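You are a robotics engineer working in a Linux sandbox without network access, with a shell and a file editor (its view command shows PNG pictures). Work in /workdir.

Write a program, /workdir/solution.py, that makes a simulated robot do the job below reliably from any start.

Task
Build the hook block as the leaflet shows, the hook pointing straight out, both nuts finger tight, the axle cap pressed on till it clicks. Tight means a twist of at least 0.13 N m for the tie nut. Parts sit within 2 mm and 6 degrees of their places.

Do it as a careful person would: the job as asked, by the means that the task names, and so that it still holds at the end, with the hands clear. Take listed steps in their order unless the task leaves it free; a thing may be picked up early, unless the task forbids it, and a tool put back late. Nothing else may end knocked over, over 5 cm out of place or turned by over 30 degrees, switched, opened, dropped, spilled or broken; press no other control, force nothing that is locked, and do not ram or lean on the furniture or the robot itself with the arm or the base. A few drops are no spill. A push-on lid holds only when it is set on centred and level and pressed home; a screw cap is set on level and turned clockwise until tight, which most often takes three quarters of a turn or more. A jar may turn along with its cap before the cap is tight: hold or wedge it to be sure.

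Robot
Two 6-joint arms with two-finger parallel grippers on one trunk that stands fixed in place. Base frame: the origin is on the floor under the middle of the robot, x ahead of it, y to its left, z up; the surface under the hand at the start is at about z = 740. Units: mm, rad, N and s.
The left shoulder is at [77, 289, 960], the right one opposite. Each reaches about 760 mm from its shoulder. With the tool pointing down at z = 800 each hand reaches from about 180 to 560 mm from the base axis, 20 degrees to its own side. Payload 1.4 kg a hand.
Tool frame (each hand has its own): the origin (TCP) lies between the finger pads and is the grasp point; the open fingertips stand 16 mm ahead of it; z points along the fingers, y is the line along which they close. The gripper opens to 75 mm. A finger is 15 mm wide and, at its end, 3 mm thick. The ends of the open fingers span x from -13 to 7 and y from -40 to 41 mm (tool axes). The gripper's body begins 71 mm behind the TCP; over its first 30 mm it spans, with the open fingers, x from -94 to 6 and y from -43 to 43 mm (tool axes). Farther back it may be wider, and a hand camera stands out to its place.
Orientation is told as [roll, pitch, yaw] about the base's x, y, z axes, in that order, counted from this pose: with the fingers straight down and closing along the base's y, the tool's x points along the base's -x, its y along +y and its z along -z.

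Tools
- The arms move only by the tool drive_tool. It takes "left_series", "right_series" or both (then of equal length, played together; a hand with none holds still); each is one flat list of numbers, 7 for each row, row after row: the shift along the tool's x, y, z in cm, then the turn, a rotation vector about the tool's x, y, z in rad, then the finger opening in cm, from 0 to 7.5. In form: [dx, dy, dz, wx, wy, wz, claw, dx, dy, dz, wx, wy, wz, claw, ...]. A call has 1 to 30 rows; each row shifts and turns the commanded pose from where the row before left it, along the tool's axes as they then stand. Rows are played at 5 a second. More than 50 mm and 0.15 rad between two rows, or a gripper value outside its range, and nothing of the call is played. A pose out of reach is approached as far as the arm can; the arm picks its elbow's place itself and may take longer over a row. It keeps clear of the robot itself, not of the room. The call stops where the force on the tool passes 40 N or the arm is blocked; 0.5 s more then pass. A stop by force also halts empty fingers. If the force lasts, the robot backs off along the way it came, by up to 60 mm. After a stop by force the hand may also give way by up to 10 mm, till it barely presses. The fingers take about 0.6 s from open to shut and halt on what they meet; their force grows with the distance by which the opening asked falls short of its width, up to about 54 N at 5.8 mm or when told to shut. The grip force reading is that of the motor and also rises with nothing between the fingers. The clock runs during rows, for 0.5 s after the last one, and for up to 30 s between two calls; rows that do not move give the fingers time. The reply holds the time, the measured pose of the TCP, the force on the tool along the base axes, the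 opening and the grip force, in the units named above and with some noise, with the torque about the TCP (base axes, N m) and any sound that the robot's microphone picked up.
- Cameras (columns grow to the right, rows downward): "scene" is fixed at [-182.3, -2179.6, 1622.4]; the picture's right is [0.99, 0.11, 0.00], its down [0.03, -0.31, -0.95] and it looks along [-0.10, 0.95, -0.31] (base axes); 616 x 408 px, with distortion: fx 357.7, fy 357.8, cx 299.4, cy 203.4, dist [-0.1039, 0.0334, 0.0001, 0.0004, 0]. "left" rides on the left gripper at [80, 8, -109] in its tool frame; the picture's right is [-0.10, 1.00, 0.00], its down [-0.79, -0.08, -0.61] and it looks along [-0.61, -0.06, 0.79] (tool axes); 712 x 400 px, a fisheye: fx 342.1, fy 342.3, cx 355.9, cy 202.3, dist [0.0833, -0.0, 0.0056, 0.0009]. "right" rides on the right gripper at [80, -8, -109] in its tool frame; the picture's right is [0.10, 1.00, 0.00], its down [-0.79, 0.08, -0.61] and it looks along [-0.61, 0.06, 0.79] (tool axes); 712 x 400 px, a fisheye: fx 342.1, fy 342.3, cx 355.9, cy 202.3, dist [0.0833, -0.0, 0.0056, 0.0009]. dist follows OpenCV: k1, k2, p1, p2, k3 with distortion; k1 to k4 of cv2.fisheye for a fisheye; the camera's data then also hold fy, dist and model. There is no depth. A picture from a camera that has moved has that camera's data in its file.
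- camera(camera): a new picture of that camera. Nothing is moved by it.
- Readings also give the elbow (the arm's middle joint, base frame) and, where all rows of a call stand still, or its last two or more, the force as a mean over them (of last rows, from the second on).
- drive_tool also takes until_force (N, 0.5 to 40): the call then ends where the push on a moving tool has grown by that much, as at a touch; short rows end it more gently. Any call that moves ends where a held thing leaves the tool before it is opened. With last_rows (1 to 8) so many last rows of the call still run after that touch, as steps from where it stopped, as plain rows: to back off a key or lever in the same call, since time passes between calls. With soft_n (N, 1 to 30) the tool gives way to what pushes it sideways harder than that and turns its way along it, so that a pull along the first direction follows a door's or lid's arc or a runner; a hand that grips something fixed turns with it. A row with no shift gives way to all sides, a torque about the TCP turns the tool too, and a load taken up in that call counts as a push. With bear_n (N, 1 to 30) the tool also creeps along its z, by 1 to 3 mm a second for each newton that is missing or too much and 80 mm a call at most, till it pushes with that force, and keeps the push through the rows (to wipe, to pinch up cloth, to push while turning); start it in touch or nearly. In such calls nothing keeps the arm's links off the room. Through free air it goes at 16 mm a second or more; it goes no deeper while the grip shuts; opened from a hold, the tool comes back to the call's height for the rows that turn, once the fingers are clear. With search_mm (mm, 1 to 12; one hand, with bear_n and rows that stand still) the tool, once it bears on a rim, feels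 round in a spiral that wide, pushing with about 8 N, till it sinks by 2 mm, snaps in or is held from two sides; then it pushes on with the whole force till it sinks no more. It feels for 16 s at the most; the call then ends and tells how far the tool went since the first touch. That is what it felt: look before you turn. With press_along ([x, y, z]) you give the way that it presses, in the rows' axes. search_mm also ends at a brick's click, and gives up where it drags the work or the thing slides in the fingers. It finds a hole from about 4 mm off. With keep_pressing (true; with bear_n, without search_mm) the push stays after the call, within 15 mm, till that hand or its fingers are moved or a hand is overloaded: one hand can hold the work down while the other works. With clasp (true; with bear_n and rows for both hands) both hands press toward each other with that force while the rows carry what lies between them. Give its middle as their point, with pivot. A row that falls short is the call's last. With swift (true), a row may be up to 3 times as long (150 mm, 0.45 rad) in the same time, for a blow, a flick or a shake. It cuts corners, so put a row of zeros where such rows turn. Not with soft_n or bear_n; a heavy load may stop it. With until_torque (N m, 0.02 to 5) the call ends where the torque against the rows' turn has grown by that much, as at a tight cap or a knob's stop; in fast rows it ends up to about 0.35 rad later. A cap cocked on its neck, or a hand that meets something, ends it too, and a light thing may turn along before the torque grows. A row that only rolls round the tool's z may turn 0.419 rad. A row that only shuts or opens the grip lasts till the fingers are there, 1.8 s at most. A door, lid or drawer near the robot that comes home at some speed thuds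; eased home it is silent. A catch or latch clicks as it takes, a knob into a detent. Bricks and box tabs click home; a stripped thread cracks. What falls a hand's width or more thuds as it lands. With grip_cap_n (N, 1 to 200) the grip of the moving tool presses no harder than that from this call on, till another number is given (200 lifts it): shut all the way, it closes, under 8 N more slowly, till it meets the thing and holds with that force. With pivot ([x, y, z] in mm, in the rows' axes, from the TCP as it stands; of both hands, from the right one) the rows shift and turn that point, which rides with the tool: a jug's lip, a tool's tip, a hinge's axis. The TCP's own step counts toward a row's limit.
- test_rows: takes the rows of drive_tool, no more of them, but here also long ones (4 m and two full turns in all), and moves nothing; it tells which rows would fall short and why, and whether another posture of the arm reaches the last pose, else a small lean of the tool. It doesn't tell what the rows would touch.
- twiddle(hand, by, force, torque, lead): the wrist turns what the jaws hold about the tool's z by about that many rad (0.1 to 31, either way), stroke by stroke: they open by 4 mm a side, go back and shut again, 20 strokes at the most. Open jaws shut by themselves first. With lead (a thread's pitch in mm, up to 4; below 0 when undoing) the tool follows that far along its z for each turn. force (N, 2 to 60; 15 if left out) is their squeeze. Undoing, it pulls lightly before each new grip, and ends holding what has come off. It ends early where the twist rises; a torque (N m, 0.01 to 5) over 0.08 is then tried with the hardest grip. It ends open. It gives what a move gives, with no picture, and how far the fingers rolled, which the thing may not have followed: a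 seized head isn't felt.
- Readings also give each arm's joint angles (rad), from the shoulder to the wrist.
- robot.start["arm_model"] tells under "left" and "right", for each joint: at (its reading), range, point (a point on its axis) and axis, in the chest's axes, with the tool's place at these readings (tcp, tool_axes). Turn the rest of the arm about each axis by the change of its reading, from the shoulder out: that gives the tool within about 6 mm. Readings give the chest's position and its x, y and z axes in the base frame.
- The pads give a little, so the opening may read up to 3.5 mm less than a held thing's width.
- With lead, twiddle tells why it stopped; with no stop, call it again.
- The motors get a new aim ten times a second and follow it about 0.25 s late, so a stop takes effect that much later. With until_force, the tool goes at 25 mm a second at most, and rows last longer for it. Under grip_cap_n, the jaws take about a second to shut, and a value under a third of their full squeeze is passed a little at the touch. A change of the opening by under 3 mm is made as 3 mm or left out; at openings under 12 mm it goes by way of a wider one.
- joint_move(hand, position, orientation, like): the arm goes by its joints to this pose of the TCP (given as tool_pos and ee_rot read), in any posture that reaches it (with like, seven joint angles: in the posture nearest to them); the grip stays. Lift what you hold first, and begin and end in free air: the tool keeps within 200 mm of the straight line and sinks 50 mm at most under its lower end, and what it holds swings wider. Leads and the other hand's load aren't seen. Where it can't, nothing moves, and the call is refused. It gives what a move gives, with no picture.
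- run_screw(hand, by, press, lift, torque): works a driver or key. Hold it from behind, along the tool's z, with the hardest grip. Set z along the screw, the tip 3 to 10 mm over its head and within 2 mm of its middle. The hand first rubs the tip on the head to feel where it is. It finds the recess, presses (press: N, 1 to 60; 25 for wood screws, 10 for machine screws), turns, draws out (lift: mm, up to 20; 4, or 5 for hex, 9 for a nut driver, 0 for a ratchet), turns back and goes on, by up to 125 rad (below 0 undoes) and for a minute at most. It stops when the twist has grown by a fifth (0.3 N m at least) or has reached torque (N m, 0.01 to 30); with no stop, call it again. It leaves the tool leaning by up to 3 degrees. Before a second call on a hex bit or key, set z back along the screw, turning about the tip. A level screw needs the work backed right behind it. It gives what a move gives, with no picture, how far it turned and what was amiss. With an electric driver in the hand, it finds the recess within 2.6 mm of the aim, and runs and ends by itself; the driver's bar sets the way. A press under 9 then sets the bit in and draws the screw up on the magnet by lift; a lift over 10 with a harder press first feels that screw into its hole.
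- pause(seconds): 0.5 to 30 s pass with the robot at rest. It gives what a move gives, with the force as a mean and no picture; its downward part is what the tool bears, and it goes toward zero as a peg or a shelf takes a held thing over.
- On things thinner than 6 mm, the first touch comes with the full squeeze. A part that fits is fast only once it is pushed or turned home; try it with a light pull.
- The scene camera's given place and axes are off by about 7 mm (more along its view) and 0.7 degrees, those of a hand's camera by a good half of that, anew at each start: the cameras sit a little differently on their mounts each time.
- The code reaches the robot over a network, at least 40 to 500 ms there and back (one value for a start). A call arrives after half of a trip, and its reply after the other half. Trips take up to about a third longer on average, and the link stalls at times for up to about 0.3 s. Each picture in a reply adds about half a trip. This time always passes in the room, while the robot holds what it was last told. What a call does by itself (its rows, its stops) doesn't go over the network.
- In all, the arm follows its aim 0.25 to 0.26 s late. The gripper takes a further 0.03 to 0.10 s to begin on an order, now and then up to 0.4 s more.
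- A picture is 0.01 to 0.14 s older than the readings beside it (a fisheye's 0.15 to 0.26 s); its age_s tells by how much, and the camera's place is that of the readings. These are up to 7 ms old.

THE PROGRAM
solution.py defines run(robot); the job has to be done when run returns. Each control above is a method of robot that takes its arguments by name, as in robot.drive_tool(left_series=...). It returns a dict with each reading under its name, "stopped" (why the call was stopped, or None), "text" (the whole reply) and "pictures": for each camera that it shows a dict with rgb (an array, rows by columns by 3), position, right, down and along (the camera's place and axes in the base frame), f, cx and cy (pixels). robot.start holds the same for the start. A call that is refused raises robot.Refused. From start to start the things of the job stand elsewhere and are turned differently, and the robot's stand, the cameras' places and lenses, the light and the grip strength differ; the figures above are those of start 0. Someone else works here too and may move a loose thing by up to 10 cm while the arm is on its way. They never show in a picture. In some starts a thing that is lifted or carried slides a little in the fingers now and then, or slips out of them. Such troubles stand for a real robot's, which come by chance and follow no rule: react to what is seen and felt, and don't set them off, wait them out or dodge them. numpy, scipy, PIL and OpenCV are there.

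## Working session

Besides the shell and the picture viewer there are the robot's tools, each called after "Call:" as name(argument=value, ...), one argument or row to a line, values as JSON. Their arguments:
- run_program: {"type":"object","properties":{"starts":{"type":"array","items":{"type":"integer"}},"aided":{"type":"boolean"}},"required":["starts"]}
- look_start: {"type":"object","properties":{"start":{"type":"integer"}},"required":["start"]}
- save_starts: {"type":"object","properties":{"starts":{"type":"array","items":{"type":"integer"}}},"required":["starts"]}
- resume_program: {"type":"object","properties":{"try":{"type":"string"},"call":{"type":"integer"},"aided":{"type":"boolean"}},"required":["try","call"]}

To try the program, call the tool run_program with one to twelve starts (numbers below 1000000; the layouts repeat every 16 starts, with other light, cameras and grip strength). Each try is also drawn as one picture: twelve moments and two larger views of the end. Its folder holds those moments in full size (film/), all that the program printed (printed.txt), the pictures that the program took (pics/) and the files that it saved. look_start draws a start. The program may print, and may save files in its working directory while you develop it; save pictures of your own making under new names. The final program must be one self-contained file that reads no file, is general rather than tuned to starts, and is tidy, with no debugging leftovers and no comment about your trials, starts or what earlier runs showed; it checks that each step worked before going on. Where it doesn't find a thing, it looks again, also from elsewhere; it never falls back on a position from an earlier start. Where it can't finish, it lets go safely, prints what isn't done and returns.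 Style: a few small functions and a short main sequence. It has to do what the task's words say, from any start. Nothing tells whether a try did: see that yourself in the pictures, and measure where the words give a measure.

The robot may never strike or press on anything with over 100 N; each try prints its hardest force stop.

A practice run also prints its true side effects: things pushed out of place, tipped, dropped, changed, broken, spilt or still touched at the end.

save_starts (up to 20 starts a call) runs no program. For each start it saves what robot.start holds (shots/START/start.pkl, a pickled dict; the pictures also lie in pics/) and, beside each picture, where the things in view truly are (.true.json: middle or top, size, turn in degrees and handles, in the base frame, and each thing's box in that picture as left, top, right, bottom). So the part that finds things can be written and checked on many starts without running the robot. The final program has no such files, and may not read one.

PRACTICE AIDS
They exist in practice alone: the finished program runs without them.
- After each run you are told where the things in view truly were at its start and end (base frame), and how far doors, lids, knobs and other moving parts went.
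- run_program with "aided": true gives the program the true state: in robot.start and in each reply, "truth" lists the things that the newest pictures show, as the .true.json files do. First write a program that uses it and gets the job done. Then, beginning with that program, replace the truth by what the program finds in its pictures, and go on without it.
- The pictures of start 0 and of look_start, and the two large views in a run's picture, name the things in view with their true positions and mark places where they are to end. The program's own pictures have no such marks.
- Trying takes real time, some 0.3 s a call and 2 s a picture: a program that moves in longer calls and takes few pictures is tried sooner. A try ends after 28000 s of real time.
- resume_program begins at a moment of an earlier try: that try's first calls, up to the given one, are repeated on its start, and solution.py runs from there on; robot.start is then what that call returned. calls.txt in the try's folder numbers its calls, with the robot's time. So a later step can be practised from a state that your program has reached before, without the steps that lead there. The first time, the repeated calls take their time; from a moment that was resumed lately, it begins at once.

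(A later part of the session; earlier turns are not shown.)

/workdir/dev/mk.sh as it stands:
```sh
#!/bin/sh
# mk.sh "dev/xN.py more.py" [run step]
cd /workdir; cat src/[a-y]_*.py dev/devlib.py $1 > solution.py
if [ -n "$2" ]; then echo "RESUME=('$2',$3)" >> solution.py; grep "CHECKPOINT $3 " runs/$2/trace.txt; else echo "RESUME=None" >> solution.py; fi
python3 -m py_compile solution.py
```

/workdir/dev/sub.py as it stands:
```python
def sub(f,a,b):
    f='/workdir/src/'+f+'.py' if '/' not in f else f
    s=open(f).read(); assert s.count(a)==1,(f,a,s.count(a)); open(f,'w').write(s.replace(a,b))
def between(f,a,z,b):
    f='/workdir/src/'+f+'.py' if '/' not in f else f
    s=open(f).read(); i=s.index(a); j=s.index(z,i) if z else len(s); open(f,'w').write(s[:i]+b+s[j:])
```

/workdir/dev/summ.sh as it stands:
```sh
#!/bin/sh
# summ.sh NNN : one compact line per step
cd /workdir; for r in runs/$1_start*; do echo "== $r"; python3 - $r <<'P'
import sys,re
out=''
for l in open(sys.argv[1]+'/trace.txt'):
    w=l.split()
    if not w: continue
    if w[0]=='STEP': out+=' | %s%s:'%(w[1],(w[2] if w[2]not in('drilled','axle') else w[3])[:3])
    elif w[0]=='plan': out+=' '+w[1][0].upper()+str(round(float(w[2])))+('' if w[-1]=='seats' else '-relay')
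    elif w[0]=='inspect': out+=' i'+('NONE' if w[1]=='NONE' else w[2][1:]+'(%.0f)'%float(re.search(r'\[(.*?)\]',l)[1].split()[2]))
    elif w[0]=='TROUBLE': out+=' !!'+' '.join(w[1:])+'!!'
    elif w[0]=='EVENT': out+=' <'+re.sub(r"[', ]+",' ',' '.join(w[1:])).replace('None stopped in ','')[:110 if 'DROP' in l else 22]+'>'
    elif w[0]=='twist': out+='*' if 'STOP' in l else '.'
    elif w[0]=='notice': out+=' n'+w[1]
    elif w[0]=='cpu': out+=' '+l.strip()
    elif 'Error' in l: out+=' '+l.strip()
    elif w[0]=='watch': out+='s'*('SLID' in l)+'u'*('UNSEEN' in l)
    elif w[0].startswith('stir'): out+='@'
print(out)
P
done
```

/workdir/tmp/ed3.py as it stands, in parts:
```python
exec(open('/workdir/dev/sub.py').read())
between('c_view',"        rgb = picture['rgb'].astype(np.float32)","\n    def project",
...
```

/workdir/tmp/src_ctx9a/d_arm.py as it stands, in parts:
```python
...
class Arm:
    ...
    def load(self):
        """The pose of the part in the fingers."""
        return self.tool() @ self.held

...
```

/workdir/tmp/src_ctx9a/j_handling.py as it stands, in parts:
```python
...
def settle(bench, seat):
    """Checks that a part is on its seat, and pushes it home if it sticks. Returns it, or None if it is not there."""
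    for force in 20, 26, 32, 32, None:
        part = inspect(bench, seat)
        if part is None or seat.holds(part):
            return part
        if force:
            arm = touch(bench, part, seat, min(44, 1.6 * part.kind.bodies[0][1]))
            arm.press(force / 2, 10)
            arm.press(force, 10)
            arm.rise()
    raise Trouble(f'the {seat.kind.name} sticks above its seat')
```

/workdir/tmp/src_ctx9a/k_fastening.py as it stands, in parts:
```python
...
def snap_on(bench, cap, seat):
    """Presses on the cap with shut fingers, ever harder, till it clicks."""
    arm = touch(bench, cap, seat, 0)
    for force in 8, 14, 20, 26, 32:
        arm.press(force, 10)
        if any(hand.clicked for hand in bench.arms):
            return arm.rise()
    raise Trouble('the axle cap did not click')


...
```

Call:
run_program(
  starts=[48,50,51,52,53,55,56,57,58,60,61,62],
  aided=true,
)

```text
start 48: the program ran to its end; ended at 1171 s after 648 calls; force stops 0; side effects: none; picture: runs/041_start48/film.png
truly, at the start (base frame, mm): sheave washer middle [367.0, 284.0, 741.0], turned -46.0 degrees; sheave bush middle [322.0, 18.0, 748.0], turned -3.0 degrees; rope sheave middle [382.0, 99.0, 748.0], turned -84.0 degrees; sheave washer middle [284.0, 250.0, 757.0], turned -105.0 degrees; sheave bush middle [534.0, 301.0, 748.0], turned 163.0 degrees; rope sheave middle [266.0, 238.0, 748.0], turned 80.0 degrees; sheave washer middle [428.0, 65.0, 750.0], turned -133.0 degrees; spacer tube middle [233.0, 24.0, 761.0], turned -116.0 degrees; spacer tube middle [325.0, -241.0, 761.0], turned -165.0 degrees; crosshead with hook middle [547.0, -262.0, 759.0], turned -85.0 degrees; drilled cheek middle [531.0, -440.0, 760.0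], turned -64.0 degrees; tie nut middle [289.0, -305.0, 746.0], turned 132.0 degrees; tie nut middle [356.0, -558.0, 746.0], turned -174.0 degrees; axle cap middle [319.0, -137.0, 746.0], turned -132.0 degrees; studded cheek middle [415.0, -129.0, 786.0], turned -90.0 degrees; hook rest middle [400.0, -390.0, 748.0], turned -90.0 degrees
truly, at the end (base frame, mm): sheave washer middle [415.0, -106.0, 795.0], turned -136.0 degrees; rope sheave middle [414.0, -105.0, 767.0], turned -112.0 degrees; rope sheave middle [415.0, -105.0, 786.0], turned -180.0 degrees; spacer tube middle [415.0, -52.0, 777.0], turned -146.0 degrees; spacer tube middle [415.0, -159.0, 777.0], turned -74.0 degrees; crosshead with hook middle [414.0, -238.0, 777.0], turned -90.0 degrees; drilled cheek middle [415.0, -130.0, 802.0], turned -90.0 degrees; tie nut middle [415.0, -51.0, 822.0], turned 150.0 degrees; tie nut middle [415.0, -159.0, 822.0], turned 90.0 degrees; axle cap middle [415.0, -105.0, 813.0], turned -116.0 degrees; hook rest middle [400.0, -390.0, 748.0], turned -90.0 degrees; cheek rest middle [531.0, -440.0, 748.0], turned -64.0 degrees
DONE

start 50: the program ran to its end; ended at 1359 s after 687 calls; force stops 0; side effects: none; picture: runs/041_start50/film.png
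truly, at the start (base frame, mm): sheave washer middle [397.0, 289.0, 741.0], turned -97.0 degrees; sheave bush middle [247.0, 158.0, 748.0], turned 153.0 degrees; rope sheave middle [294.0, 43.0, 748.0], turned -47.0 degrees; sheave washer middle [609.0, 194.0, 741.0], turned 177.0 degrees; sheave bush middle [333.0, -154.0, 748.0], turned 177.0 degrees; rope sheave middle [338.0, 249.0, 748.0], turned 159.0 degrees; spacer tube middle [281.0, -105.0, 761.0], turned 40.0 degrees; spacer tube middle [318.0, -57.0, 761.0], turned 155.0 degrees; crosshead with hook middle [544.0, -175.0, 759.0], turned -50.0 degrees; drilled cheek middle [546.0, -446.0, 760.0], turned -71.0 degrees; tie nut middle [248.0, -345.0, 746.0], turned -163.0 degrees; tie nut middle [290.0, -287.0, 746.0], turned -96.0 degrees; axle cap middle [316.0, -213.0, 746.0], turned -38.0 degrees; studded cheek middle [415.0, -129.0, 786.0], turned -90.0 degrees; hook rest middle [400.0, -390.0, 748.0], turned -90.0 degrees; long washer rest middle [568.0, 98.0, 748.0], turned -88.0 degrees
truly, at the end (base frame, mm): rope sheave middle [416.0, -105.0, 767.0], turned -58.0 degrees; sheave washer middle [415.0, -105.0, 795.0], turned 99.0 degrees; rope sheave middle [415.0, -105.0, 786.0], turned 27.0 degrees; spacer tube middle [272.0, -69.0, 750.0], turned 93.0 degrees; spacer tube middle [415.0, -159.0, 777.0], turned -175.0 degrees; crosshead with hook middle [414.0, -238.0, 777.0], turned -90.0 degrees; drilled cheek middle [415.0, -129.0, 801.0], turned -90.0 degrees; tie nut middle [415.0, -159.0, 822.0], turned 149.0 degrees; tie nut middle [416.0, -51.0, 822.0], turned -150.0 degrees; axle cap middle [415.0, -105.0, 813.0], turned -21.0 degrees; hook rest middle [400.0, -390.0, 748.0],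 turned -90.0 degrees; cheek rest middle [546.0, -446.0, 748.0], turned -71.0 degrees; studded cheek middle [415.0, -129.0, 786.0], turned -90.0 degrees
FAILED spacer the spacer is out of reach
DONE

start 51: the program ran to its end; ended at 2149 s after 1039 calls; force stops 1, the hardest at 48 N; side effects: hb rest hook was pushed out of place; picture: runs/041_start51/film.png
truly, at the start (base frame, mm): sheave washer middle [375.0, 250.0, 741.0], turned 113.0 degrees; sheave bush middle [413.0, -143.0, 748.0], turned 0.0 degrees; rope sheave middle [444.0, 117.0, 748.0], turned 72.0 degrees; sheave washer middle [432.0, 229.0, 741.0], turned 125.0 degrees; sheave bush middle [402.0, -24.0, 748.0], turned -58.0 degrees; rope sheave middle [470.0, 366.0, 748.0], turned -122.0 degrees; sheave washer middle [499.0, 129.0, 750.0], turned -2.0 degrees; spacer tube middle [624.0, -149.0, 761.0], turned -52.0 degrees; spacer tube middle [690.0, -96.0, 761.0], turned -98.0 degrees; crosshead with hook middle [398.0, -485.0, 759.0], turned 82.0 degrees; drilled cheek middle [634.0, -401.0, 760.0], turned -105.0 degrees; tie nut middle [597.0, -228.0, 746.0], turned -108.0 degrees; tie nut middle [418.0, -207.0, 746.0], turned 70.0 degrees; axle cap middle [415.0, -354.0, 746.0], turned -51.0 degrees; studded cheek middle [515.0, -79.0, 786.0], turned -90.0 degrees; hook rest middle [500.0, -340.0, 748.0], turned -90.0 degrees
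truly, at the end (base frame, mm): rope sheave middle [515.0, -55.0, 767.0], turned 52.0 degrees; rope sheave middle [515.0, -56.0, 786.0], turned 136.0 degrees; spacer tube middle [597.0, -154.0, 750.0], turned 59.0 degrees; spacer tube middle [516.0, -109.0, 777.0], turned -125.0 degrees; crosshead with hook middle [513.0, -189.0, 777.0], turned -91.0 degrees; drilled cheek middle [515.0, -79.0, 802.0], turned -90.0 degrees; tie nut middle [515.0, -2.0, 822.0], turned -90.0 degrees; tie nut middle [515.0, -110.0, 822.0], turned 29.0 degrees; axle cap middle [515.0, -56.0, 813.0], turned -51.0 degrees; hook rest middle [530.0, -286.0, 748.0], turned -81.0 degrees
FAILED spacer the spacer is out of reach
DONE

start 52: the program ran to its end; ended at 1306 s after 642 calls; force stops 1, the hardest at 48 N; side effects: none; picture: runs/041_start52/film.png
truly, at the start (base frame, mm): sheave washer middle [336.0, 276.0, 741.0], turned -133.0 degrees; sheave bush middle [400.0, 235.0, 748.0], turned -17.0 degrees; rope sheave middle [446.0, 127.0, 748.0], turned -102.0 degrees; sheave washer middle [401.0, 294.0, 741.0], turned -146.0 degrees; sheave bush middle [571.0, -135.0, 748.0], turned -153.0 degrees; rope sheave middle [646.0, 216.0, 748.0], turned 18.0 degrees; sheave washer middle [306.0, 99.0, 741.0], turned 22.0 degrees; spacer tube middle [653.0, 3.0, 761.0], turned -16.0 degrees; spacer tube middle [366.0, -356.0, 761.0], turned 133.0 degrees; crosshead with hook middle [360.0, -215.0, 761.0], turned 79.0 degrees; drilled cheek middle [551.0, -408.0, 760.0], turned -93.0 degrees; tie nut middle [356.0, -61.0, 746.0], turned -29.0 degrees; tie nut middle [310.0, -227.0, 746.0], turned 80.0 degrees; axle cap middle [623.0, -207.0, 746.0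], turned 126.0 degrees; hook rest middle [450.0, -340.0, 748.0], turned -90.0 degrees; cheek rest middle [551.0, -408.0, 748.0], turned -93.0 degrees
truly, at the end (base frame, mm): sheave washer middle [465.0, -55.0, 795.0], turned -103.0 degrees; rope sheave middle [465.0, -54.0, 767.0], turned -84.0 degrees; rope sheave middle [465.0, -54.0, 786.0], turned -4.0 degrees; spacer tube middle [465.0, -1.0, 777.0], turned -59.0 degrees; spacer tube middle [465.0, -109.0, 777.0], turned 59.0 degrees; crosshead with hook middle [464.0, -187.0, 777.0], turned -90.0 degrees; drilled cheek middle [465.0, -78.0, 802.0], turned -90.0 degrees; tie nut middle [465.0, -1.0, 822.0], turned -30.0 degrees; tie nut middle [465.0, -109.0, 822.0], turned 151.0 degrees; axle cap middle [465.0, -55.0, 813.0], turned 169.0 degrees; hook rest middle [450.0, -340.0, 748.0], turned -90.0 degrees; cheek rest middle [551.0, -408.0, 748.0], turned -93.0 degrees
DONE

start 53: the program ran to its end; ended at 1330 s after 687 calls; force stops 0; side effects: none; picture: runs/041_start53/film.png
truly, at the start (base frame, mm): sheave washer middle [502.0, -5.0, 741.0], turned -93.0 degrees; sheave bush middle [261.0, 136.0, 748.0], turned -123.0 degrees; rope sheave middle [391.0, 163.0, 748.0], turned 165.0 degrees; sheave washer middle [259.0, 138.0, 757.0], turned 98.0 degrees; sheave bush middle [295.0, 17.0, 748.0], turned 39.0 degrees; rope sheave middle [337.0, 365.0, 748.0], turned -4.0 degrees; sheave washer middle [566.0, 407.0, 741.0], turned 142.0 degrees; spacer tube middle [340.0, 79.0, 761.0], turned -168.0 degrees; spacer tube middle [284.0, -85.0, 761.0], turned 56.0 degrees; crosshead with hook middle [547.0, -137.0, 760.0], turned 12.0 degrees; drilled cheek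 middle [519.0, -336.0, 760.0], turned -105.0 degrees; tie nut middle [585.0, -38.0, 746.0], turned -99.0 degrees; tie nut middle [463.0, -210.0, 746.0], turned -15.0 degrees; axle cap middle [239.0, -140.0, 746.0], turned 82.0 degrees; studded cheek middle [415.0, -29.0, 786.0], turned -90.0 degrees; hook rest middle [400.0, -290.0, 748.0], turned -90.0 degrees
truly, at the end (base frame, mm): rope sheave middle [415.0, -5.0, 767.0], turned -147.0 degrees; rope sheave middle [415.0, -6.0, 786.0], turned -158.0 degrees; sheave washer middle [415.0, -5.0, 795.0], turned 76.0 degrees; spacer tube middle [415.0, 49.0, 777.0], turned -137.0 degrees; spacer tube middle [414.0, -59.0, 777.0], turned 115.0 degrees; crosshead with hook middle [413.0, -138.0, 777.0], turned -90.0 degrees; drilled cheek middle [414.0, -29.0, 802.0], turned -90.0 degrees; tie nut middle [415.0, 49.0, 822.0], turned -90.0 degrees; tie nut middle [415.0, -59.0, 822.0], turned 150.0 degrees; axle cap middle [415.0, -5.0, 813.0], turned -23.0 degrees; hook rest middle [400.0, -290.0, 748.0], turned -90.0 degrees; long washer rest middle [500.0, 294.0, 748.0], turned -97.0 degrees; cheek rest middle [519.0, -336.0, 748.0], turned -105.0 degrees
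DONE

start 55: the program ran to its end; ended at 2228 s after 938 calls; force stops 2, the hardest at 45 N; side effects: none; picture: runs/041_start55/film.png
truly, at the start (base frame, mm): sheave washer middle [610.0, 240.0, 741.0], turned 12.0 degrees; sheave bush middle [574.0, 162.0, 748.0], turned -151.0 degrees; rope sheave middle [384.0, 186.0, 748.0], turned 56.0 degrees; sheave washer middle [326.0, 56.0, 741.0], turned 15.0 degrees; sheave bush middle [294.0, -84.0, 748.0], turned 121.0 degrees; rope sheave middle [468.0, 416.0, 748.0], turned -97.0 degrees; sheave washer middle [547.0, 310.0, 745.0], turned 35.0 degrees; spacer tube middle [273.0, 48.0, 761.0], turned -95.0 degrees; spacer tube middle [252.0, -319.0, 761.0], turned -81.0 degrees; crosshead with hook middle [332.0, -301.0, 759.0], turned 101.0 degrees; drilled cheek middle [527.0, -358.0, 760.0], turned -103.0 degrees; tie nut middle [483.0, -78.0, 746.0], turned -19.0 degrees; tie nut middle [540.0, -76.0, 746.0], turned 73.0 degrees; axle cap middle [245.0, -167.0, 746.0], turned 74.0 degrees; studded cheek middle [415.0, -29.0, 786.0], turned -90.0 degrees; hook rest middle [400.0, -290.0, 748.0], turned -90.0 degrees
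truly, at the end (base frame, mm): sheave washer middle [415.0, -5.0, 795.0], turned -46.0 degrees; rope sheave middle [415.0, -5.0, 767.0], turned -94.0 degrees; rope sheave middle [415.0, -5.0, 786.0], turned 72.0 degrees; spacer tube middle [415.0, -59.0, 777.0], turned -38.0 degrees; spacer tube middle [415.0, 49.0, 777.0], turned 136.0 degrees; crosshead with hook middle [361.0, -181.0, 762.0], turned -73.0 degrees; drilled cheek middle [415.0, -30.0, 811.0], turned -90.0 degrees; tie nut middle [486.0, -106.0, 746.0], turned -126.0 degrees; tie nut middle [597.0, -113.0, 746.0], turned 177.0 degrees; axle cap middle [245.0, -167.0, 746.0], turned 74.0 degrees; hook rest middle [400.0, -290.0, 748.0], turned -90.0 degrees; cheek rest middle [528.0, -359.0, 748.0], turned -104.0 degrees; long washer rest middle [498.0, 244.0, 748.0], turned -97.0 degrees
FAILED crosshead no crosshead was found
FAILED Refused('32 is not a number from 1 to 30')

start 56: the program ran to its end; ended at 1421 s after 720 calls; force stops 0; side effects: none; picture: runs/041_start56/film.png
truly, at the start (base frame, mm): sheave washer middle [290.0, 183.0, 741.0], turned 15.0 degrees; rope sheave middle [447.0, 253.0, 748.0], turned 98.0 degrees; sheave washer middle [443.0, 176.0, 741.0], turned 179.0 degrees; sheave bush middle [293.0, -5.0, 748.0], turned -176.0 degrees; rope sheave middle [336.0, 298.0, 748.0], turned 0.0 degrees; sheave washer middle [606.0, 181.0, 741.0], turned -118.0 degrees; spacer tube middle [331.0, 131.0, 761.0], turned 30.0 degrees; spacer tube middle [622.0, -21.0, 761.0], turned -142.0 degrees; crosshead with hook middle [333.0, -199.0, 760.0], turned 103.0 degrees; drilled cheek middle [553.0, -411.0, 760.0], turned -109.0 degrees; tie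 nut middle [322.0, -48.0, 746.0], turned 89.0 degrees; tie nut middle [376.0, -48.0, 746.0], turned -15.0 degrees; axle cap middle [499.0, -245.0, 746.0], turned -84.0 degrees; studded cheek middle [465.0, -79.0, 786.0], turned -90.0 degrees; long washer rest middle [550.0, 190.0, 748.0], turned -90.0 degrees; hook rest middle [450.0, -340.0, 748.0], turned -90.0 degrees
truly, at the end (base frame, mm): rope sheave middle [466.0, -55.0, 767.0], turned 89.0 degrees; rope sheave middle [465.0, -55.0, 786.0], turned -139.0 degrees; sheave washer middle [465.0, -55.0, 795.0], turned -165.0 degrees; spacer tube middle [466.0, -1.0, 777.0], turned -76.0 degrees; spacer tube middle [465.0, -109.0, 777.0], turned -60.0 degrees; crosshead with hook middle [463.0, -188.0, 777.0], turned -90.0 degrees; drilled cheek middle [465.0, -79.0, 802.0], turned -90.0 degrees; tie nut middle [465.0, -109.0, 822.0], turned -90.0 degrees; tie nut middle [465.0, -1.0, 822.0], turned -30.0 degrees; axle cap middle [465.0, -55.0, 813.0], turned 84.0 degrees; hook rest middle [450.0, -340.0, 748.0], turned -90.0 degrees; cheek rest middle [553.0, -411.0, 748.0], turned -109.0 degrees
DONE

start 57: the program ran to its end; ended at 1320 s after 696 calls; force stops 0; side effects: none; picture: runs/041_start57/film.png
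truly, at the start (base frame, mm): sheave washer middle [411.0, 282.0, 741.0], turned 149.0 degrees; sheave bush middle [498.0, 0.0, 748.0], turned 170.0 degrees; rope sheave middle [414.0, 117.0, 748.0], turned -3.0 degrees; sheave washer middle [308.0, -30.0, 741.0], turned -65.0 degrees; sheave bush middle [528.0, -130.0, 748.0], turned 126.0 degrees; rope sheave middle [353.0, 233.0, 748.0], turned -94.0 degrees; sheave washer middle [318.0, 300.0, 741.0], turned 141.0 degrees; spacer tube middle [404.0, 2.0, 761.0], turned 121.0 degrees; spacer tube middle [290.0, -156.0, 761.0], turned -23.0 degrees; crosshead with hook middle [283.0, -555.0, 759.0], turned -104.0 degrees; drilled cheek middle [540.0, -405.0, 760.0], turned -90.0 degrees; tie nut middle [276.0, -310.0, 746.0], turned -35.0 degrees; tie nut middle [471.0, -319.0, 746.0], turned -124.0 degrees; axle cap middle [310.0, -102.0, 746.0], turned 162.0 degrees; studded cheek middle [415.0, -129.0, 786.0], turned -90.0 degrees; hook rest middle [400.0, -390.0, 748.0], turned -90.0 degrees
truly, at the end (base frame, mm): rope sheave middle [415.0, -105.0, 767.0], turned -48.0 degrees; rope sheave middle [415.0, -105.0, 786.0], turned 132.0 degrees; sheave washer middle [415.0, -105.0, 795.0], turned 4.0 degrees; spacer tube middle [415.0, -159.0, 777.0], turned 84.0 degrees; spacer tube middle [415.0, -51.0, 777.0], turned 29.0 degrees; crosshead with hook middle [414.0, -238.0, 777.0], turned -90.0 degrees; drilled cheek middle [570.0, -315.0, 753.0], turned -86.0 degrees; tie nut middle [415.0, -51.0, 822.0], turned -30.0 degrees; tie nut middle [415.0, -159.0, 822.0], turned -150.0 degrees; axle cap middle [415.0, -105.0, 813.0], turned 162.0 degrees; hook rest middle [400.0, -390.0, 748.0], turned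 -90.0 degrees; cheek rest middle [533.0, -404.0, 748.0], turned -91.0 degrees
FAILED drilled cheek no drilled cheek was found
DONE

start 58: the program ran to its end; ended at 1227 s after 617 calls; force stops 0; side effects: none; picture: runs/041_start58/film.png
truly, at the start (base frame, mm): sheave washer middle [279.0, 228.0, 741.0], turned 1.0 degrees; sheave bush middle [497.0, -32.0, 748.0], turned 50.0 degrees; rope sheave middle [325.0, 189.0, 748.0], turned -102.0 degrees; sheave washer middle [289.0, -66.0, 741.0], turned -151.0 degrees; sheave bush middle [267.0, 281.0, 748.0], turned 117.0 degrees; rope sheave middle [567.0, 207.0, 748.0], turned 46.0 degrees; sheave washer middle [532.0, 207.0, 757.0], turned -47.0 degrees; spacer tube middle [231.0, -127.0, 761.0], turned 173.0 degrees; spacer tube middle [480.0, 35.0, 761.0], turned -86.0 degrees; crosshead with hook middle [307.0, -362.0, 777.0], turned 103.0 degrees; drilled cheek middle [444.0, -374.0, 760.0], turned -81.0 degrees; tie nut middle [460.0, -205.0, 746.0], turned -150.0 degrees; tie nut middle [224.0, -201.0, 746.0], turned 154.0 degrees; axle cap middle [277.0, -141.0, 746.0], turned 7.0 degrees; studded cheek middle [365.0, -79.0, 786.0], turned -90.0 degrees; hook rest middle [326.0, -352.0, 748.0], turned -100.0 degrees
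truly, at the end (base frame, mm): rope sheave middle [365.0, -55.0, 767.0], turned 4.0 degrees; sheave washer middle [365.0, -55.0, 795.0], turned 149.0 degrees; rope sheave middle [365.0, -55.0, 786.0], turned 0.0 degrees; spacer tube middle [365.0, -2.0, 777.0], turned -156.0 degrees; spacer tube middle [365.0, -110.0, 777.0], turned -146.0 degrees; crosshead with hook middle [364.0, -188.0, 777.0], turned -90.0 degrees; drilled cheek middle [365.0, -80.0, 802.0], turned -90.0 degrees; tie nut middle [365.0, -110.0, 822.0], turned -150.0 degrees; tie nut middle [365.0, -2.0, 822.0], turned -90.0 degrees; axle cap middle [365.0, -56.0, 813.0], turned -144.0 degrees; hook rest middle [326.0, -352.0, 748.0], turned -100.0 degrees; cheek rest middle [444.0, -374.0, 748.0], turned -81.0 degrees; long washer rest middle [450.0, 190.0, 748.0], turned -90.0 degrees
DONE

start 60: the program ran to its end; ended at 1255 s after 643 calls; force stops 0; side effects: none; picture: runs/041_start60/film.png
truly, at the start (base frame, mm): sheave washer middle [557.0, 95.0, 741.0], turned 170.0 degrees; sheave bush middle [289.0, -121.0, 748.0], turned -60.0 degrees; rope sheave middle [334.0, 153.0, 748.0], turned -140.0 degrees; sheave washer middle [485.0, -47.0, 746.0], turned -134.0 degrees; sheave bush middle [238.0, 293.0, 748.0], turned 102.0 degrees; rope sheave middle [342.0, 306.0, 748.0], turned -71.0 degrees; sheave washer middle [348.0, 55.0, 741.0], turned 166.0 degrees; spacer tube middle [262.0, -334.0, 761.0], turned -162.0 degrees; spacer tube middle [510.0, -104.0, 761.0], turned -149.0 degrees; crosshead with hook middle [402.0, -380.0, 764.0], turned -7.0 degrees; drilled cheek middle [559.0, -399.0, 760.0], turned -101.0 degrees; tie nut middle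 [263.0, -466.0, 746.0], turned -9.0 degrees; tie nut middle [279.0, -208.0, 746.0], turned 30.0 degrees; axle cap middle [616.0, -248.0, 746.0], turned -73.0 degrees; hook rest middle [400.0, -340.0, 748.0], turned -90.0 degrees; studded cheek middle [415.0, -79.0, 786.0], turned -90.0 degrees
truly, at the end (base frame, mm): sheave washer middle [415.0, -55.0, 795.0], turned 156.0 degrees; rope sheave middle [414.0, -55.0, 767.0], turned -67.0 degrees; rope sheave middle [415.0, -55.0, 786.0], turned 97.0 degrees; spacer tube middle [414.0, -1.0, 777.0], turned 104.0 degrees; spacer tube middle [415.0, -109.0, 777.0], turned 79.0 degrees; crosshead with hook middle [413.0, -188.0, 777.0], turned -90.0 degrees; drilled cheek middle [415.0, -80.0, 802.0], turned -90.0 degrees; tie nut middle [415.0, -109.0, 822.0], turned -90.0 degrees; tie nut middle [415.0, -1.0, 822.0], turned -90.0 degrees; axle cap middle [415.0, -55.0, 813.0], turned 4.0 degrees; hook rest middle [402.0, -342.0, 748.0], turned -89.0 degrees; cheek rest middle [559.0, -399.0, 748.0], turned -101.0 degrees; long washer rest middle [500.0, 190.0, 748.0], turned -90.0 degrees
DONE

start 61: the program ran to its end; ended at 1664 s after 819 calls; force stops 1, the hardest at 44 N; side effects: none; picture: runs/041_start61/film.png
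truly, at the start (base frame, mm): sheave washer middle [553.0, 406.0, 741.0], turned 179.0 degrees; sheave bush middle [498.0, 373.0, 748.0], turned -154.0 degrees; rope sheave middle [393.0, 155.0, 748.0], turned -91.0 degrees; sheave washer middle [368.0, 158.0, 757.0], turned -130.0 degrees; sheave bush middle [419.0, 390.0, 748.0], turned 128.0 degrees; rope sheave middle [322.0, 333.0, 748.0], turned 57.0 degrees; sheave washer middle [584.0, -154.0, 741.0], turned 121.0 degrees; spacer tube middle [565.0, 53.0, 761.0], turned 105.0 degrees; spacer tube middle [358.0, 14.0, 761.0], turned 157.0 degrees; crosshead with hook middle [412.0, -426.0, 759.0], turned 98.0 degrees; drilled cheek middle [590.0, -336.0, 760.0], turned -74.0 degrees; tie nut middle [335.0, -465.0, 746.0], turned -70.0 degrees; tie nut middle [294.0, -47.0, 746.0], turned -77.0 degrees; axle cap middle [310.0, -152.0, 746.0], turned 104.0 degrees; hook rest middle [450.0, -290.0, 748.0], turned -90.0 degrees; studded cheek middle [465.0, -29.0, 786.0], turned -90.0 degrees
truly, at the end (base frame, mm): rope sheave middle [465.0, -5.0, 767.0], turned -125.0 degrees; rope sheave middle [466.0, -5.0, 786.0], turned -157.0 degrees; sheave washer middle [465.0, -5.0, 795.0], turned 167.0 degrees; spacer tube middle [465.0, -60.0, 777.0], turned 60.0 degrees; spacer tube middle [466.0, 49.0, 777.0], turned 141.0 degrees; crosshead with hook middle [464.0, -138.0, 777.0], turned -90.0 degrees; drilled cheek middle [539.0, -347.0, 747.0], turned -74.0 degrees; tie nut middle [307.0, 62.0, 750.0], turned 119.0 degrees; tie nut middle [465.0, -59.0, 822.0], turned -30.0 degrees; axle cap middle [310.0, -152.0, 746.0], turned 104.0 degrees; hook rest middle [450.0, -290.0, 748.0], turned -90.0 degrees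; cheek rest middle [586.0, -337.0, 748.0], turned -73.0 degrees
FAILED drilled cheek the drilled cheek is out of reach
FAILED nut no nut was found
FAILED Trouble('no nut was found')

start 62: the program ran to its end; ended at 1575 s after 842 calls; force stops 0; side effects: none; picture: runs/041_start62/film.png
truly, at the start (base frame, mm): sheave washer middle [365.0, 242.0, 757.0], turned 72.0 degrees; sheave bush middle [636.0, 106.0, 748.0], turned 165.0 degrees; rope sheave middle [598.0, -117.0, 748.0], turned -85.0 degrees; sheave washer middle [635.0, -23.0, 741.0], turned -88.0 degrees; sheave bush middle [363.0, -42.0, 748.0], turned 155.0 degrees; rope sheave middle [371.0, 257.0, 748.0], turned -60.0 degrees; sheave washer middle [452.0, 233.0, 741.0], turned -173.0 degrees; spacer tube middle [305.0, -377.0, 761.0], turned -120.0 degrees; spacer tube middle [289.0, -181.0, 761.0], turned 97.0 degrees; crosshead with hook middle [402.0, -256.0, 759.0], turned 166.0 degrees; drilled cheek middle [590.0, -310.0, 760.0], turned -95.0 degrees; tie nut middle [417.0, -430.0, 746.0], turned -41.0 degrees; tie nut middle [319.0, -89.0, 746.0], turned -112.0 degrees; axle cap middle [367.0, -129.0, 746.0], turned 100.0 degrees; studded cheek middle [465.0, -79.0, 786.0], turned -90.0 degrees; hook rest middle [450.0, -340.0, 748.0], turned -90.0 degrees
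truly, at the end (base frame, mm): rope sheave middle [465.0, -55.0, 767.0], turned -68.0 degrees; sheave washer middle [465.0, -55.0, 795.0], turned -147.0 degrees; rope sheave middle [465.0, -56.0, 786.0], turned 106.0 degrees; spacer tube middle [465.0, -109.0, 777.0], turned -152.0 degrees; spacer tube middle [465.0, -1.0, 777.0], turned 165.0 degrees; crosshead with hook middle [464.0, -188.0, 777.0], turned -90.0 degrees; drilled cheek middle [465.0, -79.0, 802.0], turned -90.0 degrees; tie nut middle [465.0, -109.0, 822.0], turned 150.0 degrees; tie nut middle [465.0, -1.0, 822.0], turned -150.0 degrees; axle cap middle [465.0, -55.0, 813.0], turned -76.0 degrees; hook rest middle [450.0, -340.0, 748.0], turned -90.0 degrees
DONE
```

```bash
cd /workdir; pkill -f "sleep 10"; pkill -f "free -m"; sort -n tmp/mem.txt | tail -1; sh dev/summ.sh 041 | sed -E 's/ i\.[0-9]+\(-?[012]\)//g; s/ cpu.*//' | tr '|' '\n' | grep -E '==|DROP|!!|<#[0-9]+ row|relay|@@' | cut -c1-420
```

```text
2848
== runs/041_start48
 3was: L7@@s@ 
 5she: L6s <DROP sheave from [3 18 83] -> [( sheave 0 23 53 t2 )]> !!the arm was stopped!! i.49(6) i.54(4) 
 10che: R7 <DROP drilled cheek from [1 5 89] -> [( cheek 0 -1 62 t0 )]> !!the arm was stopped!! 
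 12nut: R5 <#531 thud None> <DROP nut from [-97 -124 139] -> [( nut -106 -140 6 t0 ) ( leaflet 334 -70 133 t0 )]> !!the arm was stopped on its way!! iNONE n6 R5@ 
== runs/041_start50
 2she: R6 <#110 thud None> <DROP sheave from [-119 162 133] -> [( sheave -100 150 8 t0 )]> !!the arm was stopped on its way!! iNONE n6 R6@ i.56(8) i.57(7) 
 5she: L7@@ i.43(11) 
 6was: L7 <DROP washer from [0 23 76] -> [( washer 0 24 55 t0 )]> !!the arm was stopped!! 
 8spa: R5 <#363 thud None> <DROP spacer from [-44 60 118] -> [( tube -143 59 10 t90 ) ( leaflet 349 18 133 t0 )]> !!the arm was stopped on its way!! iNONE n6 !!the spacer is out of reach!! <GAVE UP> 
 10che: R13-relay R4@ 
 11nut: R5 !!the nut is no longer in its place!! n6 R7 <DROP nut from [-1 -31 85] -> [( nut 0 -30 82 t0 )]> !!the arm was stopped!! R6 !!the nut is no longer in its place!! n6 R7@ 
== runs/041_start51
 0was: L6@s@@@@@@ !!the washer did not go on!! R6@ 
 2she: R8 !!the fingers missed the sheave!! n6 R7@ 
 3was: L7@@ 
 4bus: R7 <DROP bush from [1 25 78] -> [( bush -1 24 76 t9 )]> !!the arm was stopped!! R7s@@ 
 6was: L7@@ 
 7spa: R6 <#441 thud None> <DROP spacer from [21 -45 121] -> [( tube 82 -75 10 t90 )]> !!the arm was stopped on its way!! iNONE n6 n6 R10@s@ 
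 8spa: n6 n6 n6 n6 L7 !!the spacer is no longer in its place!! n6 n6 n6 L7 !!the spacer is no longer in its place!! n6 n6 n6 L8 !!the spacer is no longer in its place!! n6 n6 !!the spacer is out of reach!! <GAVE UP> 
 9cro: R4 <#684 thud None> <DROP crosshead from [-114 -378 119] -> [( hook -17 -336 21 t90 ) ( rest 15 -207 8 t0 ) ( cheek 0 0 46 t0 )]> !!the arm was stopped on its way!! iNONE n6 R24-relay R17-relay !!the crosshead is no longer in its place!! n6 R21-relay R6s@ 
 10che: R17-relay R6 <DROP drilled cheek from [-138 -169 142] -> [( cheek -165 -181 4 t0 )]> !!the arm was stopped on its way!! iNONE n6 R6@ 
 11nut: R6 <DROP nut from [0 -30 86] -> [( nut 0 -30 82 t0 )]> !!the arm was stopped!! <#888 row 3 (right hand> 
 12nut: R7@@@@@@ !!the nut did not go on!! L7@ 
== runs/041_start52
 2she: L7 <DROP sheave from [3 19 79] -> [( sheave 0 24 27 t0 ) ( rest -15 -261 8 t0 )]>@ !!the sheave left the fingers!! 
 4bus: L7 <DROP bush from [1 24 77] -> [( bush 0 24 46 t0 )]> !!the arm was stopped!! 
 5she: L7 <DROP sheave from [8 18 84] -> [( sheave 0 24 46 t0 )]> !!the arm was stopped!! 
 7spa: R6@@ 
 8spa: L9 <DROP spacer from [1 75 86] -> [( tube -1 78 37 t0 )]> !!the arm was stopped!! 
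 9cro: R24-relay R14-relay <DROP crosshead from [113 -40 97] -> [( hook 151 -59 21 t90 )]> !!the arm was stopped on its way!! iNONE n6 R17-relay <#406 row 28 (right han> !!the arm was stopped on its way!! iNONE n6 L15-relay R4 !!the crosshead is no longer in its place!! n6 R7s@ 
 10che: R5 <DROP drilled cheek from [1 -1 91] -> [( cheek 0 1 62 t0 )]> !!the arm was stopped!! 
 13cap: R8 <DROP axle cap from [-1 24 74] -> [( cap 0 24 75 t0 )]>@s <#636 snap None> 
== runs/041_start53
 2she: L6 <#119 thud None> <DROP sheave from [19 192 132] -> [( sheave 16 220 22 t12 ) ( cheek 0 0 46 t0 )]> !!the arm was stopped on its way!! iNONE n6 n6 L6 !!the fingers missed the sheave!! n6 n6 R8uus !!the sheave lies badly in the fingers!! R6@ 
 5she: L5 !!the sheave is no longer in its place!! n6 L5@ 
 8spa: L6@ <DROP spacer from [0 78 77] -> [( tube 0 79 37 t0 )]> !!the spacer left the fingers!! 
 9cro: R12-relay R3s@ 
 13cap: R6 <DROP axle cap from [0 24 77] -> [( cap 0 24 74 t0 )]> !!the arm was stopped!! R6@ <#681 snap None> 
== runs/041_start55
 0was: L6@@s@ 
 1bus: L6 <DROP bush from [0 24 77] -> [( bush 0 24 27 t0 )]> !!the arm was stopped!! 
 2she: L6 <#126 row 14 (left hand> !!the arm was stopped on its way!! iNONE n6 L6 <#154 row 6 (left hand)> !!the sheave left the fingers!! iNONE n6 R6@ 
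 5she: L5 !!the fingers missed the sheave!! n6 L5 <#299 thud None> <DROP sheave from [41 122 134] -> [( sheave 31 167 18 t14 ) ( cheek 0 0 46 t0 ) ( leaflet 291 -141 133 t0 )]> !!the arm was stopped on its way!! iNONE n6 n6 L7 !!the sheave is no longer in its place!! n6 n6 R7 !!the sheave is no longer in its place!! n6 L8s !!the sheave lies badly in the fingers!! R6@ 
 7spa: L6 <DROP spacer from [1 -31 87] -> [( tube 0 -30 37 t0 )]> !!the arm was stopped!! 
 8spa: R7 <DROP spacer from [1 80 87] -> [( tube 0 78 37 t0 )]> !!the arm was stopped!! 
 9cro: R4 <DROP crosshead from [3 -92 33] -> [( hook 5 -133 28 t27 )]> !!the arm was stopped!! iNONE n6 n6 n6 n6 n6 n6 !!no crosshead was found!! <GAVE UP> 
 10che: R5 <#628 thud None> <DROP drilled cheek from [78 -156 142] -> [( cheek 77 -214 4 t0 )]> !!the arm was stopped on its way!! iNONE n6 R8 <#660 row 5 (right hand> !!the drilled cheek left the fingers!! iNONE n6 n6 R12 <#704 row 5 (right hand> !!the drilled cheek left the fingers!! iNONE n6 n6 R14-relay L6 !!the drilled cheek is no longer in its place!! n6 n6 L8 !!the drilled cheek is no longer in its place!! n6 
== runs/041_start56
 2she: L7 <#118 row 5 (left hand)> !!the sheave left the fingers!! iNONE n6 L7s@ i.58(12) i.61(8) 
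 3was: L7 <DROP washer from [0 24 75] -> [( washer 0 24 37 t0 )]> !!the arm was stopped!! 
 4bus: L12@@s@@ss@@s@ !!the bush did not go on!! R7@ 
 6was: L7 !!the fingers missed the washer!! n6 L10@ 
 7spa: R6 <#465 row 4 (right hand> !!the arm was stopped on its way!! iNONE n6 R7 <DROP spacer from [1 -28 86] -> [( tube 0 -31 37 t0 )]> !!the arm was stopped!! 
 8spa: L9 <DROP spacer from [1 76 87] -> [( tube 1 78 37 t0 )]> !!the arm was stopped!! 
 10che: R6 <DROP drilled cheek from [2 3 89] -> [( cheek 0 0 62 t0 )]> !!the arm was stopped!! 
 12nut: R6 <DROP nut from [1 79 88] -> [( nut 0 78 82 t0 )]> !!the arm was stopped!! 
 13cap: R6 <DROP axle cap from [0 24 76] -> [( cap 0 24 75 t0 )]> !!the arm was stopped!! R6@ <#714 snap None> 
== runs/041_start57
 1bus: R4 <DROP bush from [0 25 77] -> [( bush 1 24 76 t12 )]> !!the arm was stopped!! R6@ 
 2she: R6 <#151 row 4 (right hand> !!the arm was stopped on its way!! iNONE n6 R7@ 
 7spa: R5 <DROP spacer from [-1 -31 86] -> [( tube -1 -30 37 t0 )]> !!the arm was stopped!! 
 8spa: R5 <DROP spacer from [0 77 87] -> [( tube 0 78 37 t0 )]> !!the arm was stopped!! 
 10che: R4 <#484 thud None> <DROP drilled cheek from [96 -148 139] -> [( cheek 155 -186 13 t159 ) ( rest 118 -275 8 t0 ) ( rest 85 269 8 t0> !!the arm was stopped on its way!! iNONE n6 n6 n6 n6 n6 n6 !!no drilled cheek was found!! <GAVE UP> 
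== runs/041_start58
 0was: L6@@s@ 
 3was: L5 <DROP washer from [1 24 77] -> [( washer 0 24 71 t14 )]> !!the arm was stopped!! i.65(32) 
 5she: L5 <DROP sheave from [2 24 96] -> [( sheave 0 25 56 t17 )]> !!the arm was stopped on its way!! i.55(10) 
 6was: R11 <DROP washer from [0 24 77] -> [( washer 0 23 71 t12 )]> !!the arm was stopped!! i.70(13) 
 10che: R4 <DROP drilled cheek from [1 -3 89] -> [( cheek 0 0 62 t0 )]> !!the arm was stopped!! 
 12nut: R10 <DROP nut from [0 78 84] -> [( nut 0 78 82 t0 )]> !!the arm was stopped!! R6@ 
 13cap: R6 <DROP axle cap from [0 24 77] -> [( cap 0 24 74 t0 )]> !!the arm was stopped!! R4@ <#611 snap None> 
== runs/041_start60
 1bus: R6 !!the bush is no longer in its place!! n6 R6@ 
 2she: L6 <DROP sheave from [3 73 134] -> []> !!the arm was stopped on its way!! iNONE n6 L6@ 
 4bus: L8 <#233 thud None> <DROP bush from [-82 302 139] -> []> !!the arm was stopped on its way!! iNONE n6 R6@@ 
 7spa: R4 <DROP spacer from [0 -30 86] -> [( tube 0 -30 37 t0 )]> !!the arm was stopped!! 
 8spa: R6 <DROP spacer from [-1 80 86] -> [( tube -1 78 37 t0 )]> !!the arm was stopped!! 
 9cro: R3 <DROP crosshead from [-6 -85 40] -> [( hook -18 -163 23 t18 ) ( leaflet 344 91 133 t0 )]> !!the arm was stopped on its way!! iNONE n6 R4s@ 
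 11nut: R5 <DROP nut from [-1 -29 84] -> [( nut 0 -30 82 t0 )]>@s 
 13cap: R7 <DROP axle cap from [201 -168 140] -> [( cap 201 -169 6 t0 )]> !!the arm was stopped on its way!! iNONE n6 R8@ <#637 snap None> 
== runs/041_start61
 0was: L6@@s@ 
 1bus: L6 <DROP bush from [0 24 77] -> [( bush 0 24 27 t0 )]> !!the arm was stopped!! 
 2she: L6 <DROP sheave from [2 23 98] -> [( sheave 0 24 34 t7 ) ( leaflet 331 -97 133 t0 )]> !!the arm was stopped on its way!! i.58(7) 
 5she: L5 <DROP sheave from [-4 22 95] -> [( sheave 0 24 57 t7 )]> !!the arm was stopped on its way!! i.56(12) i.54(13) 
 8spa: L5 <DROP spacer from [0 77 86] -> [( tube 1 78 37 t0 )]> !!the arm was stopped!! 
 9cro: R4 <#387 thud None> <DROP crosshead from [4 -149 112] -> [( hook -77 -262 27 t88 ) ( leaflet 331 -97 133 t0 )]> !!the arm was stopped on its way!! iNONE n6 n6 n6 n6 R24-relay L17-relay L5s@s !!the crosshead lies badly in the fingers!! L10s !!the arm was stopped!! L11-relay R4s@ 
 10che: R16-relay <DROP drilled cheek from [104 -307 146] -> [( cheek 83 -314 12 t18 )]> !!the arm was stopped on its way!! iNONE n6 R15-relay !!the fingers missed the drilled cheek!! n6 !!the drilled cheek is out of reach!! <GAVE UP> 
 11nut: R6 <DROP nut from [-1 -28 104] -> [( nut -158 91 10 t90 )]> !!the arm was stopped on its way!! iNONE n6 n6 L6s@ 
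 12nut: n6 n6 n6 n6 n6 n6 !!no nut was found!! <GAVE UP>
== runs/041_start62
 5she: L6s !!the sheave lies badly in the fingers!! R6@ 
 6was: R8@s@s !!the washer lies badly in the fingers!! R6@ 
 7spa: R5 <DROP spacer from [1 -30 89] -> [( tube 0 -30 37 t0 )]> !!the arm was stopped!! 
 8spa: R6 <DROP spacer from [-1 78 102] -> [( tube -92 52 10 t90 ) ( rest 85 269 8 t0 ) ( leaflet 346 -34 133 t0 )]> !!the arm was stopped on its way!! iNONE n6 R23uuuuu@uuuuu@uuuuu@uuuuuu@u !!the spacer did not go on!! L6@ 
 9cro: R4 <DROP crosshead from [2 -74 44] -> [( hook 9 -114 28 t24 )]> !!the arm was stopped on its way!! iNONE n6 R3s@ 
 10che: R14-relay R5 <DROP drilled cheek from [-120 -222 20] -> []> !!the drilled cheek left the fingers!! iNONE n6 R8@ 
 12nut: R6 <DROP nut from [0 78 81] -> [( nut 0 78 82 t0 )]>@s 
 13cap: R6 <DROP axle cap from [0 24 81] -> [( cap 0 24 74 t0 )]> !!the arm was stopped!! <#836 snap None> 
```

```bash
cd /workdir; cat > tmp/ed4.py <<'E'
exec(open('/workdir/dev/sub.py').read())
sub('j_handling','for force in 20, 26, 32, 32, None:','for force in 20, 26, 30, 30, None:')
sub('k_fastening','for force in 8, 14, 20, 26, 32:','for force in 8, 14, 20, 26, 30:')
E
python3 tmp/ed4.py
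cat > dev/t_stops.py <<'E'
import pickle,sys,glob,re
for r in sorted(glob.glob('/workdir/runs/%s_start*'%sys.argv[1])):
    LOG,_=pickle.load(open(r+'/log.pkl','rb'))
    steps=[int(l.split()[-1]) for l in open(r+'/trace.txt') if l.startswith('CHECKPOINT')]
    for c in LOG:
        s=str(c[4].get('stopped'))
        if c[2]=='drive_tool' and (c[4].get('stopped') and 'left the tool' not in s and 'until_' not in str(c[3].keys()) or 'out of reach' in c[4]['text'] or 'leant' in c[4]['text']):
            h='left' if 'left_series' in c[3] else 'right'
            print(r[-11:],'#',c[1],'step',sum(k<c[1] for k in steps)-1,len(c[3][h+'_series'])//7,'rows',s[:130],c[4][h+'_tool_pos'],[k[:80] for k in c[4] if 'reach' in k or 'leant' in k])
E
python3 dev/t_stops.py 041; cat dev/show.py
```

```text
041_start51 # 753 step 9 22 rows stopped in row 12 (right hand): the force on the tool passed its limit at 48 N (the readings are from after the stop); the command [384.2, 39.1, 805.5] []
041_start52 # 375 step 9 23 rows stopped in row 14 (right hand): the force on the tool passed its limit at 48 N (the readings are from after the stop); the command [540.4, -157.4, 782.9] []
041_start55 # 753 step 10 8 rows stopped in row 7 (right hand): the force on the tool passed its limit at 41 N (the readings are from after the stop); the commande [298.2, -126.3, 784.1] []
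041_start55 # 870 step 10 6 rows stopped in row 5 (right hand): the force on the tool passed its limit at 45 N (the readings are from after the stop); the commande [286.1, -141.5, 781.7] []
041_start61 # 535 step 9 16 rows stopped in row 16 (left hand): the force on the tool passed its limit at 44 N (the readings are from after the stop); the commande [477.3, -110.4, 837.8] []
# show.py 'run,run' 'filter on t,n' [slice] [crop]
exec(open('/workdir/dev/hdr.py').read())
W=[]
for r in sys.argv[1].split(','):
    W+=[(r,v) for v in getviews(r,lambda d:eval(sys.argv[2],dict(t=d['tag'],n=d['n'],d=d,s=int(r.split('start')[1]))))]
if len(sys.argv)>3: W=eval('W['+sys.argv[3]+']')
c=int(sys.argv[4]) if len(sys.argv)>4 else 66; ims=[]
for r,v in W:
    it=getattr(v,'item',None)
    ims.append(draw(v,[(it[1],KINDS[it[0]].outline,(255,0,255))][:1 if len(sys.argv)<6 else 1],crop=c,k=396/2/c) if it and c else draw(v,[],crop=(156,0,556,400),k=.99))
sheet(ims,'tmp/a.png',4,labels=[f'{r[-2:]} {v.n} {v.tag}' for r,v in W])
```

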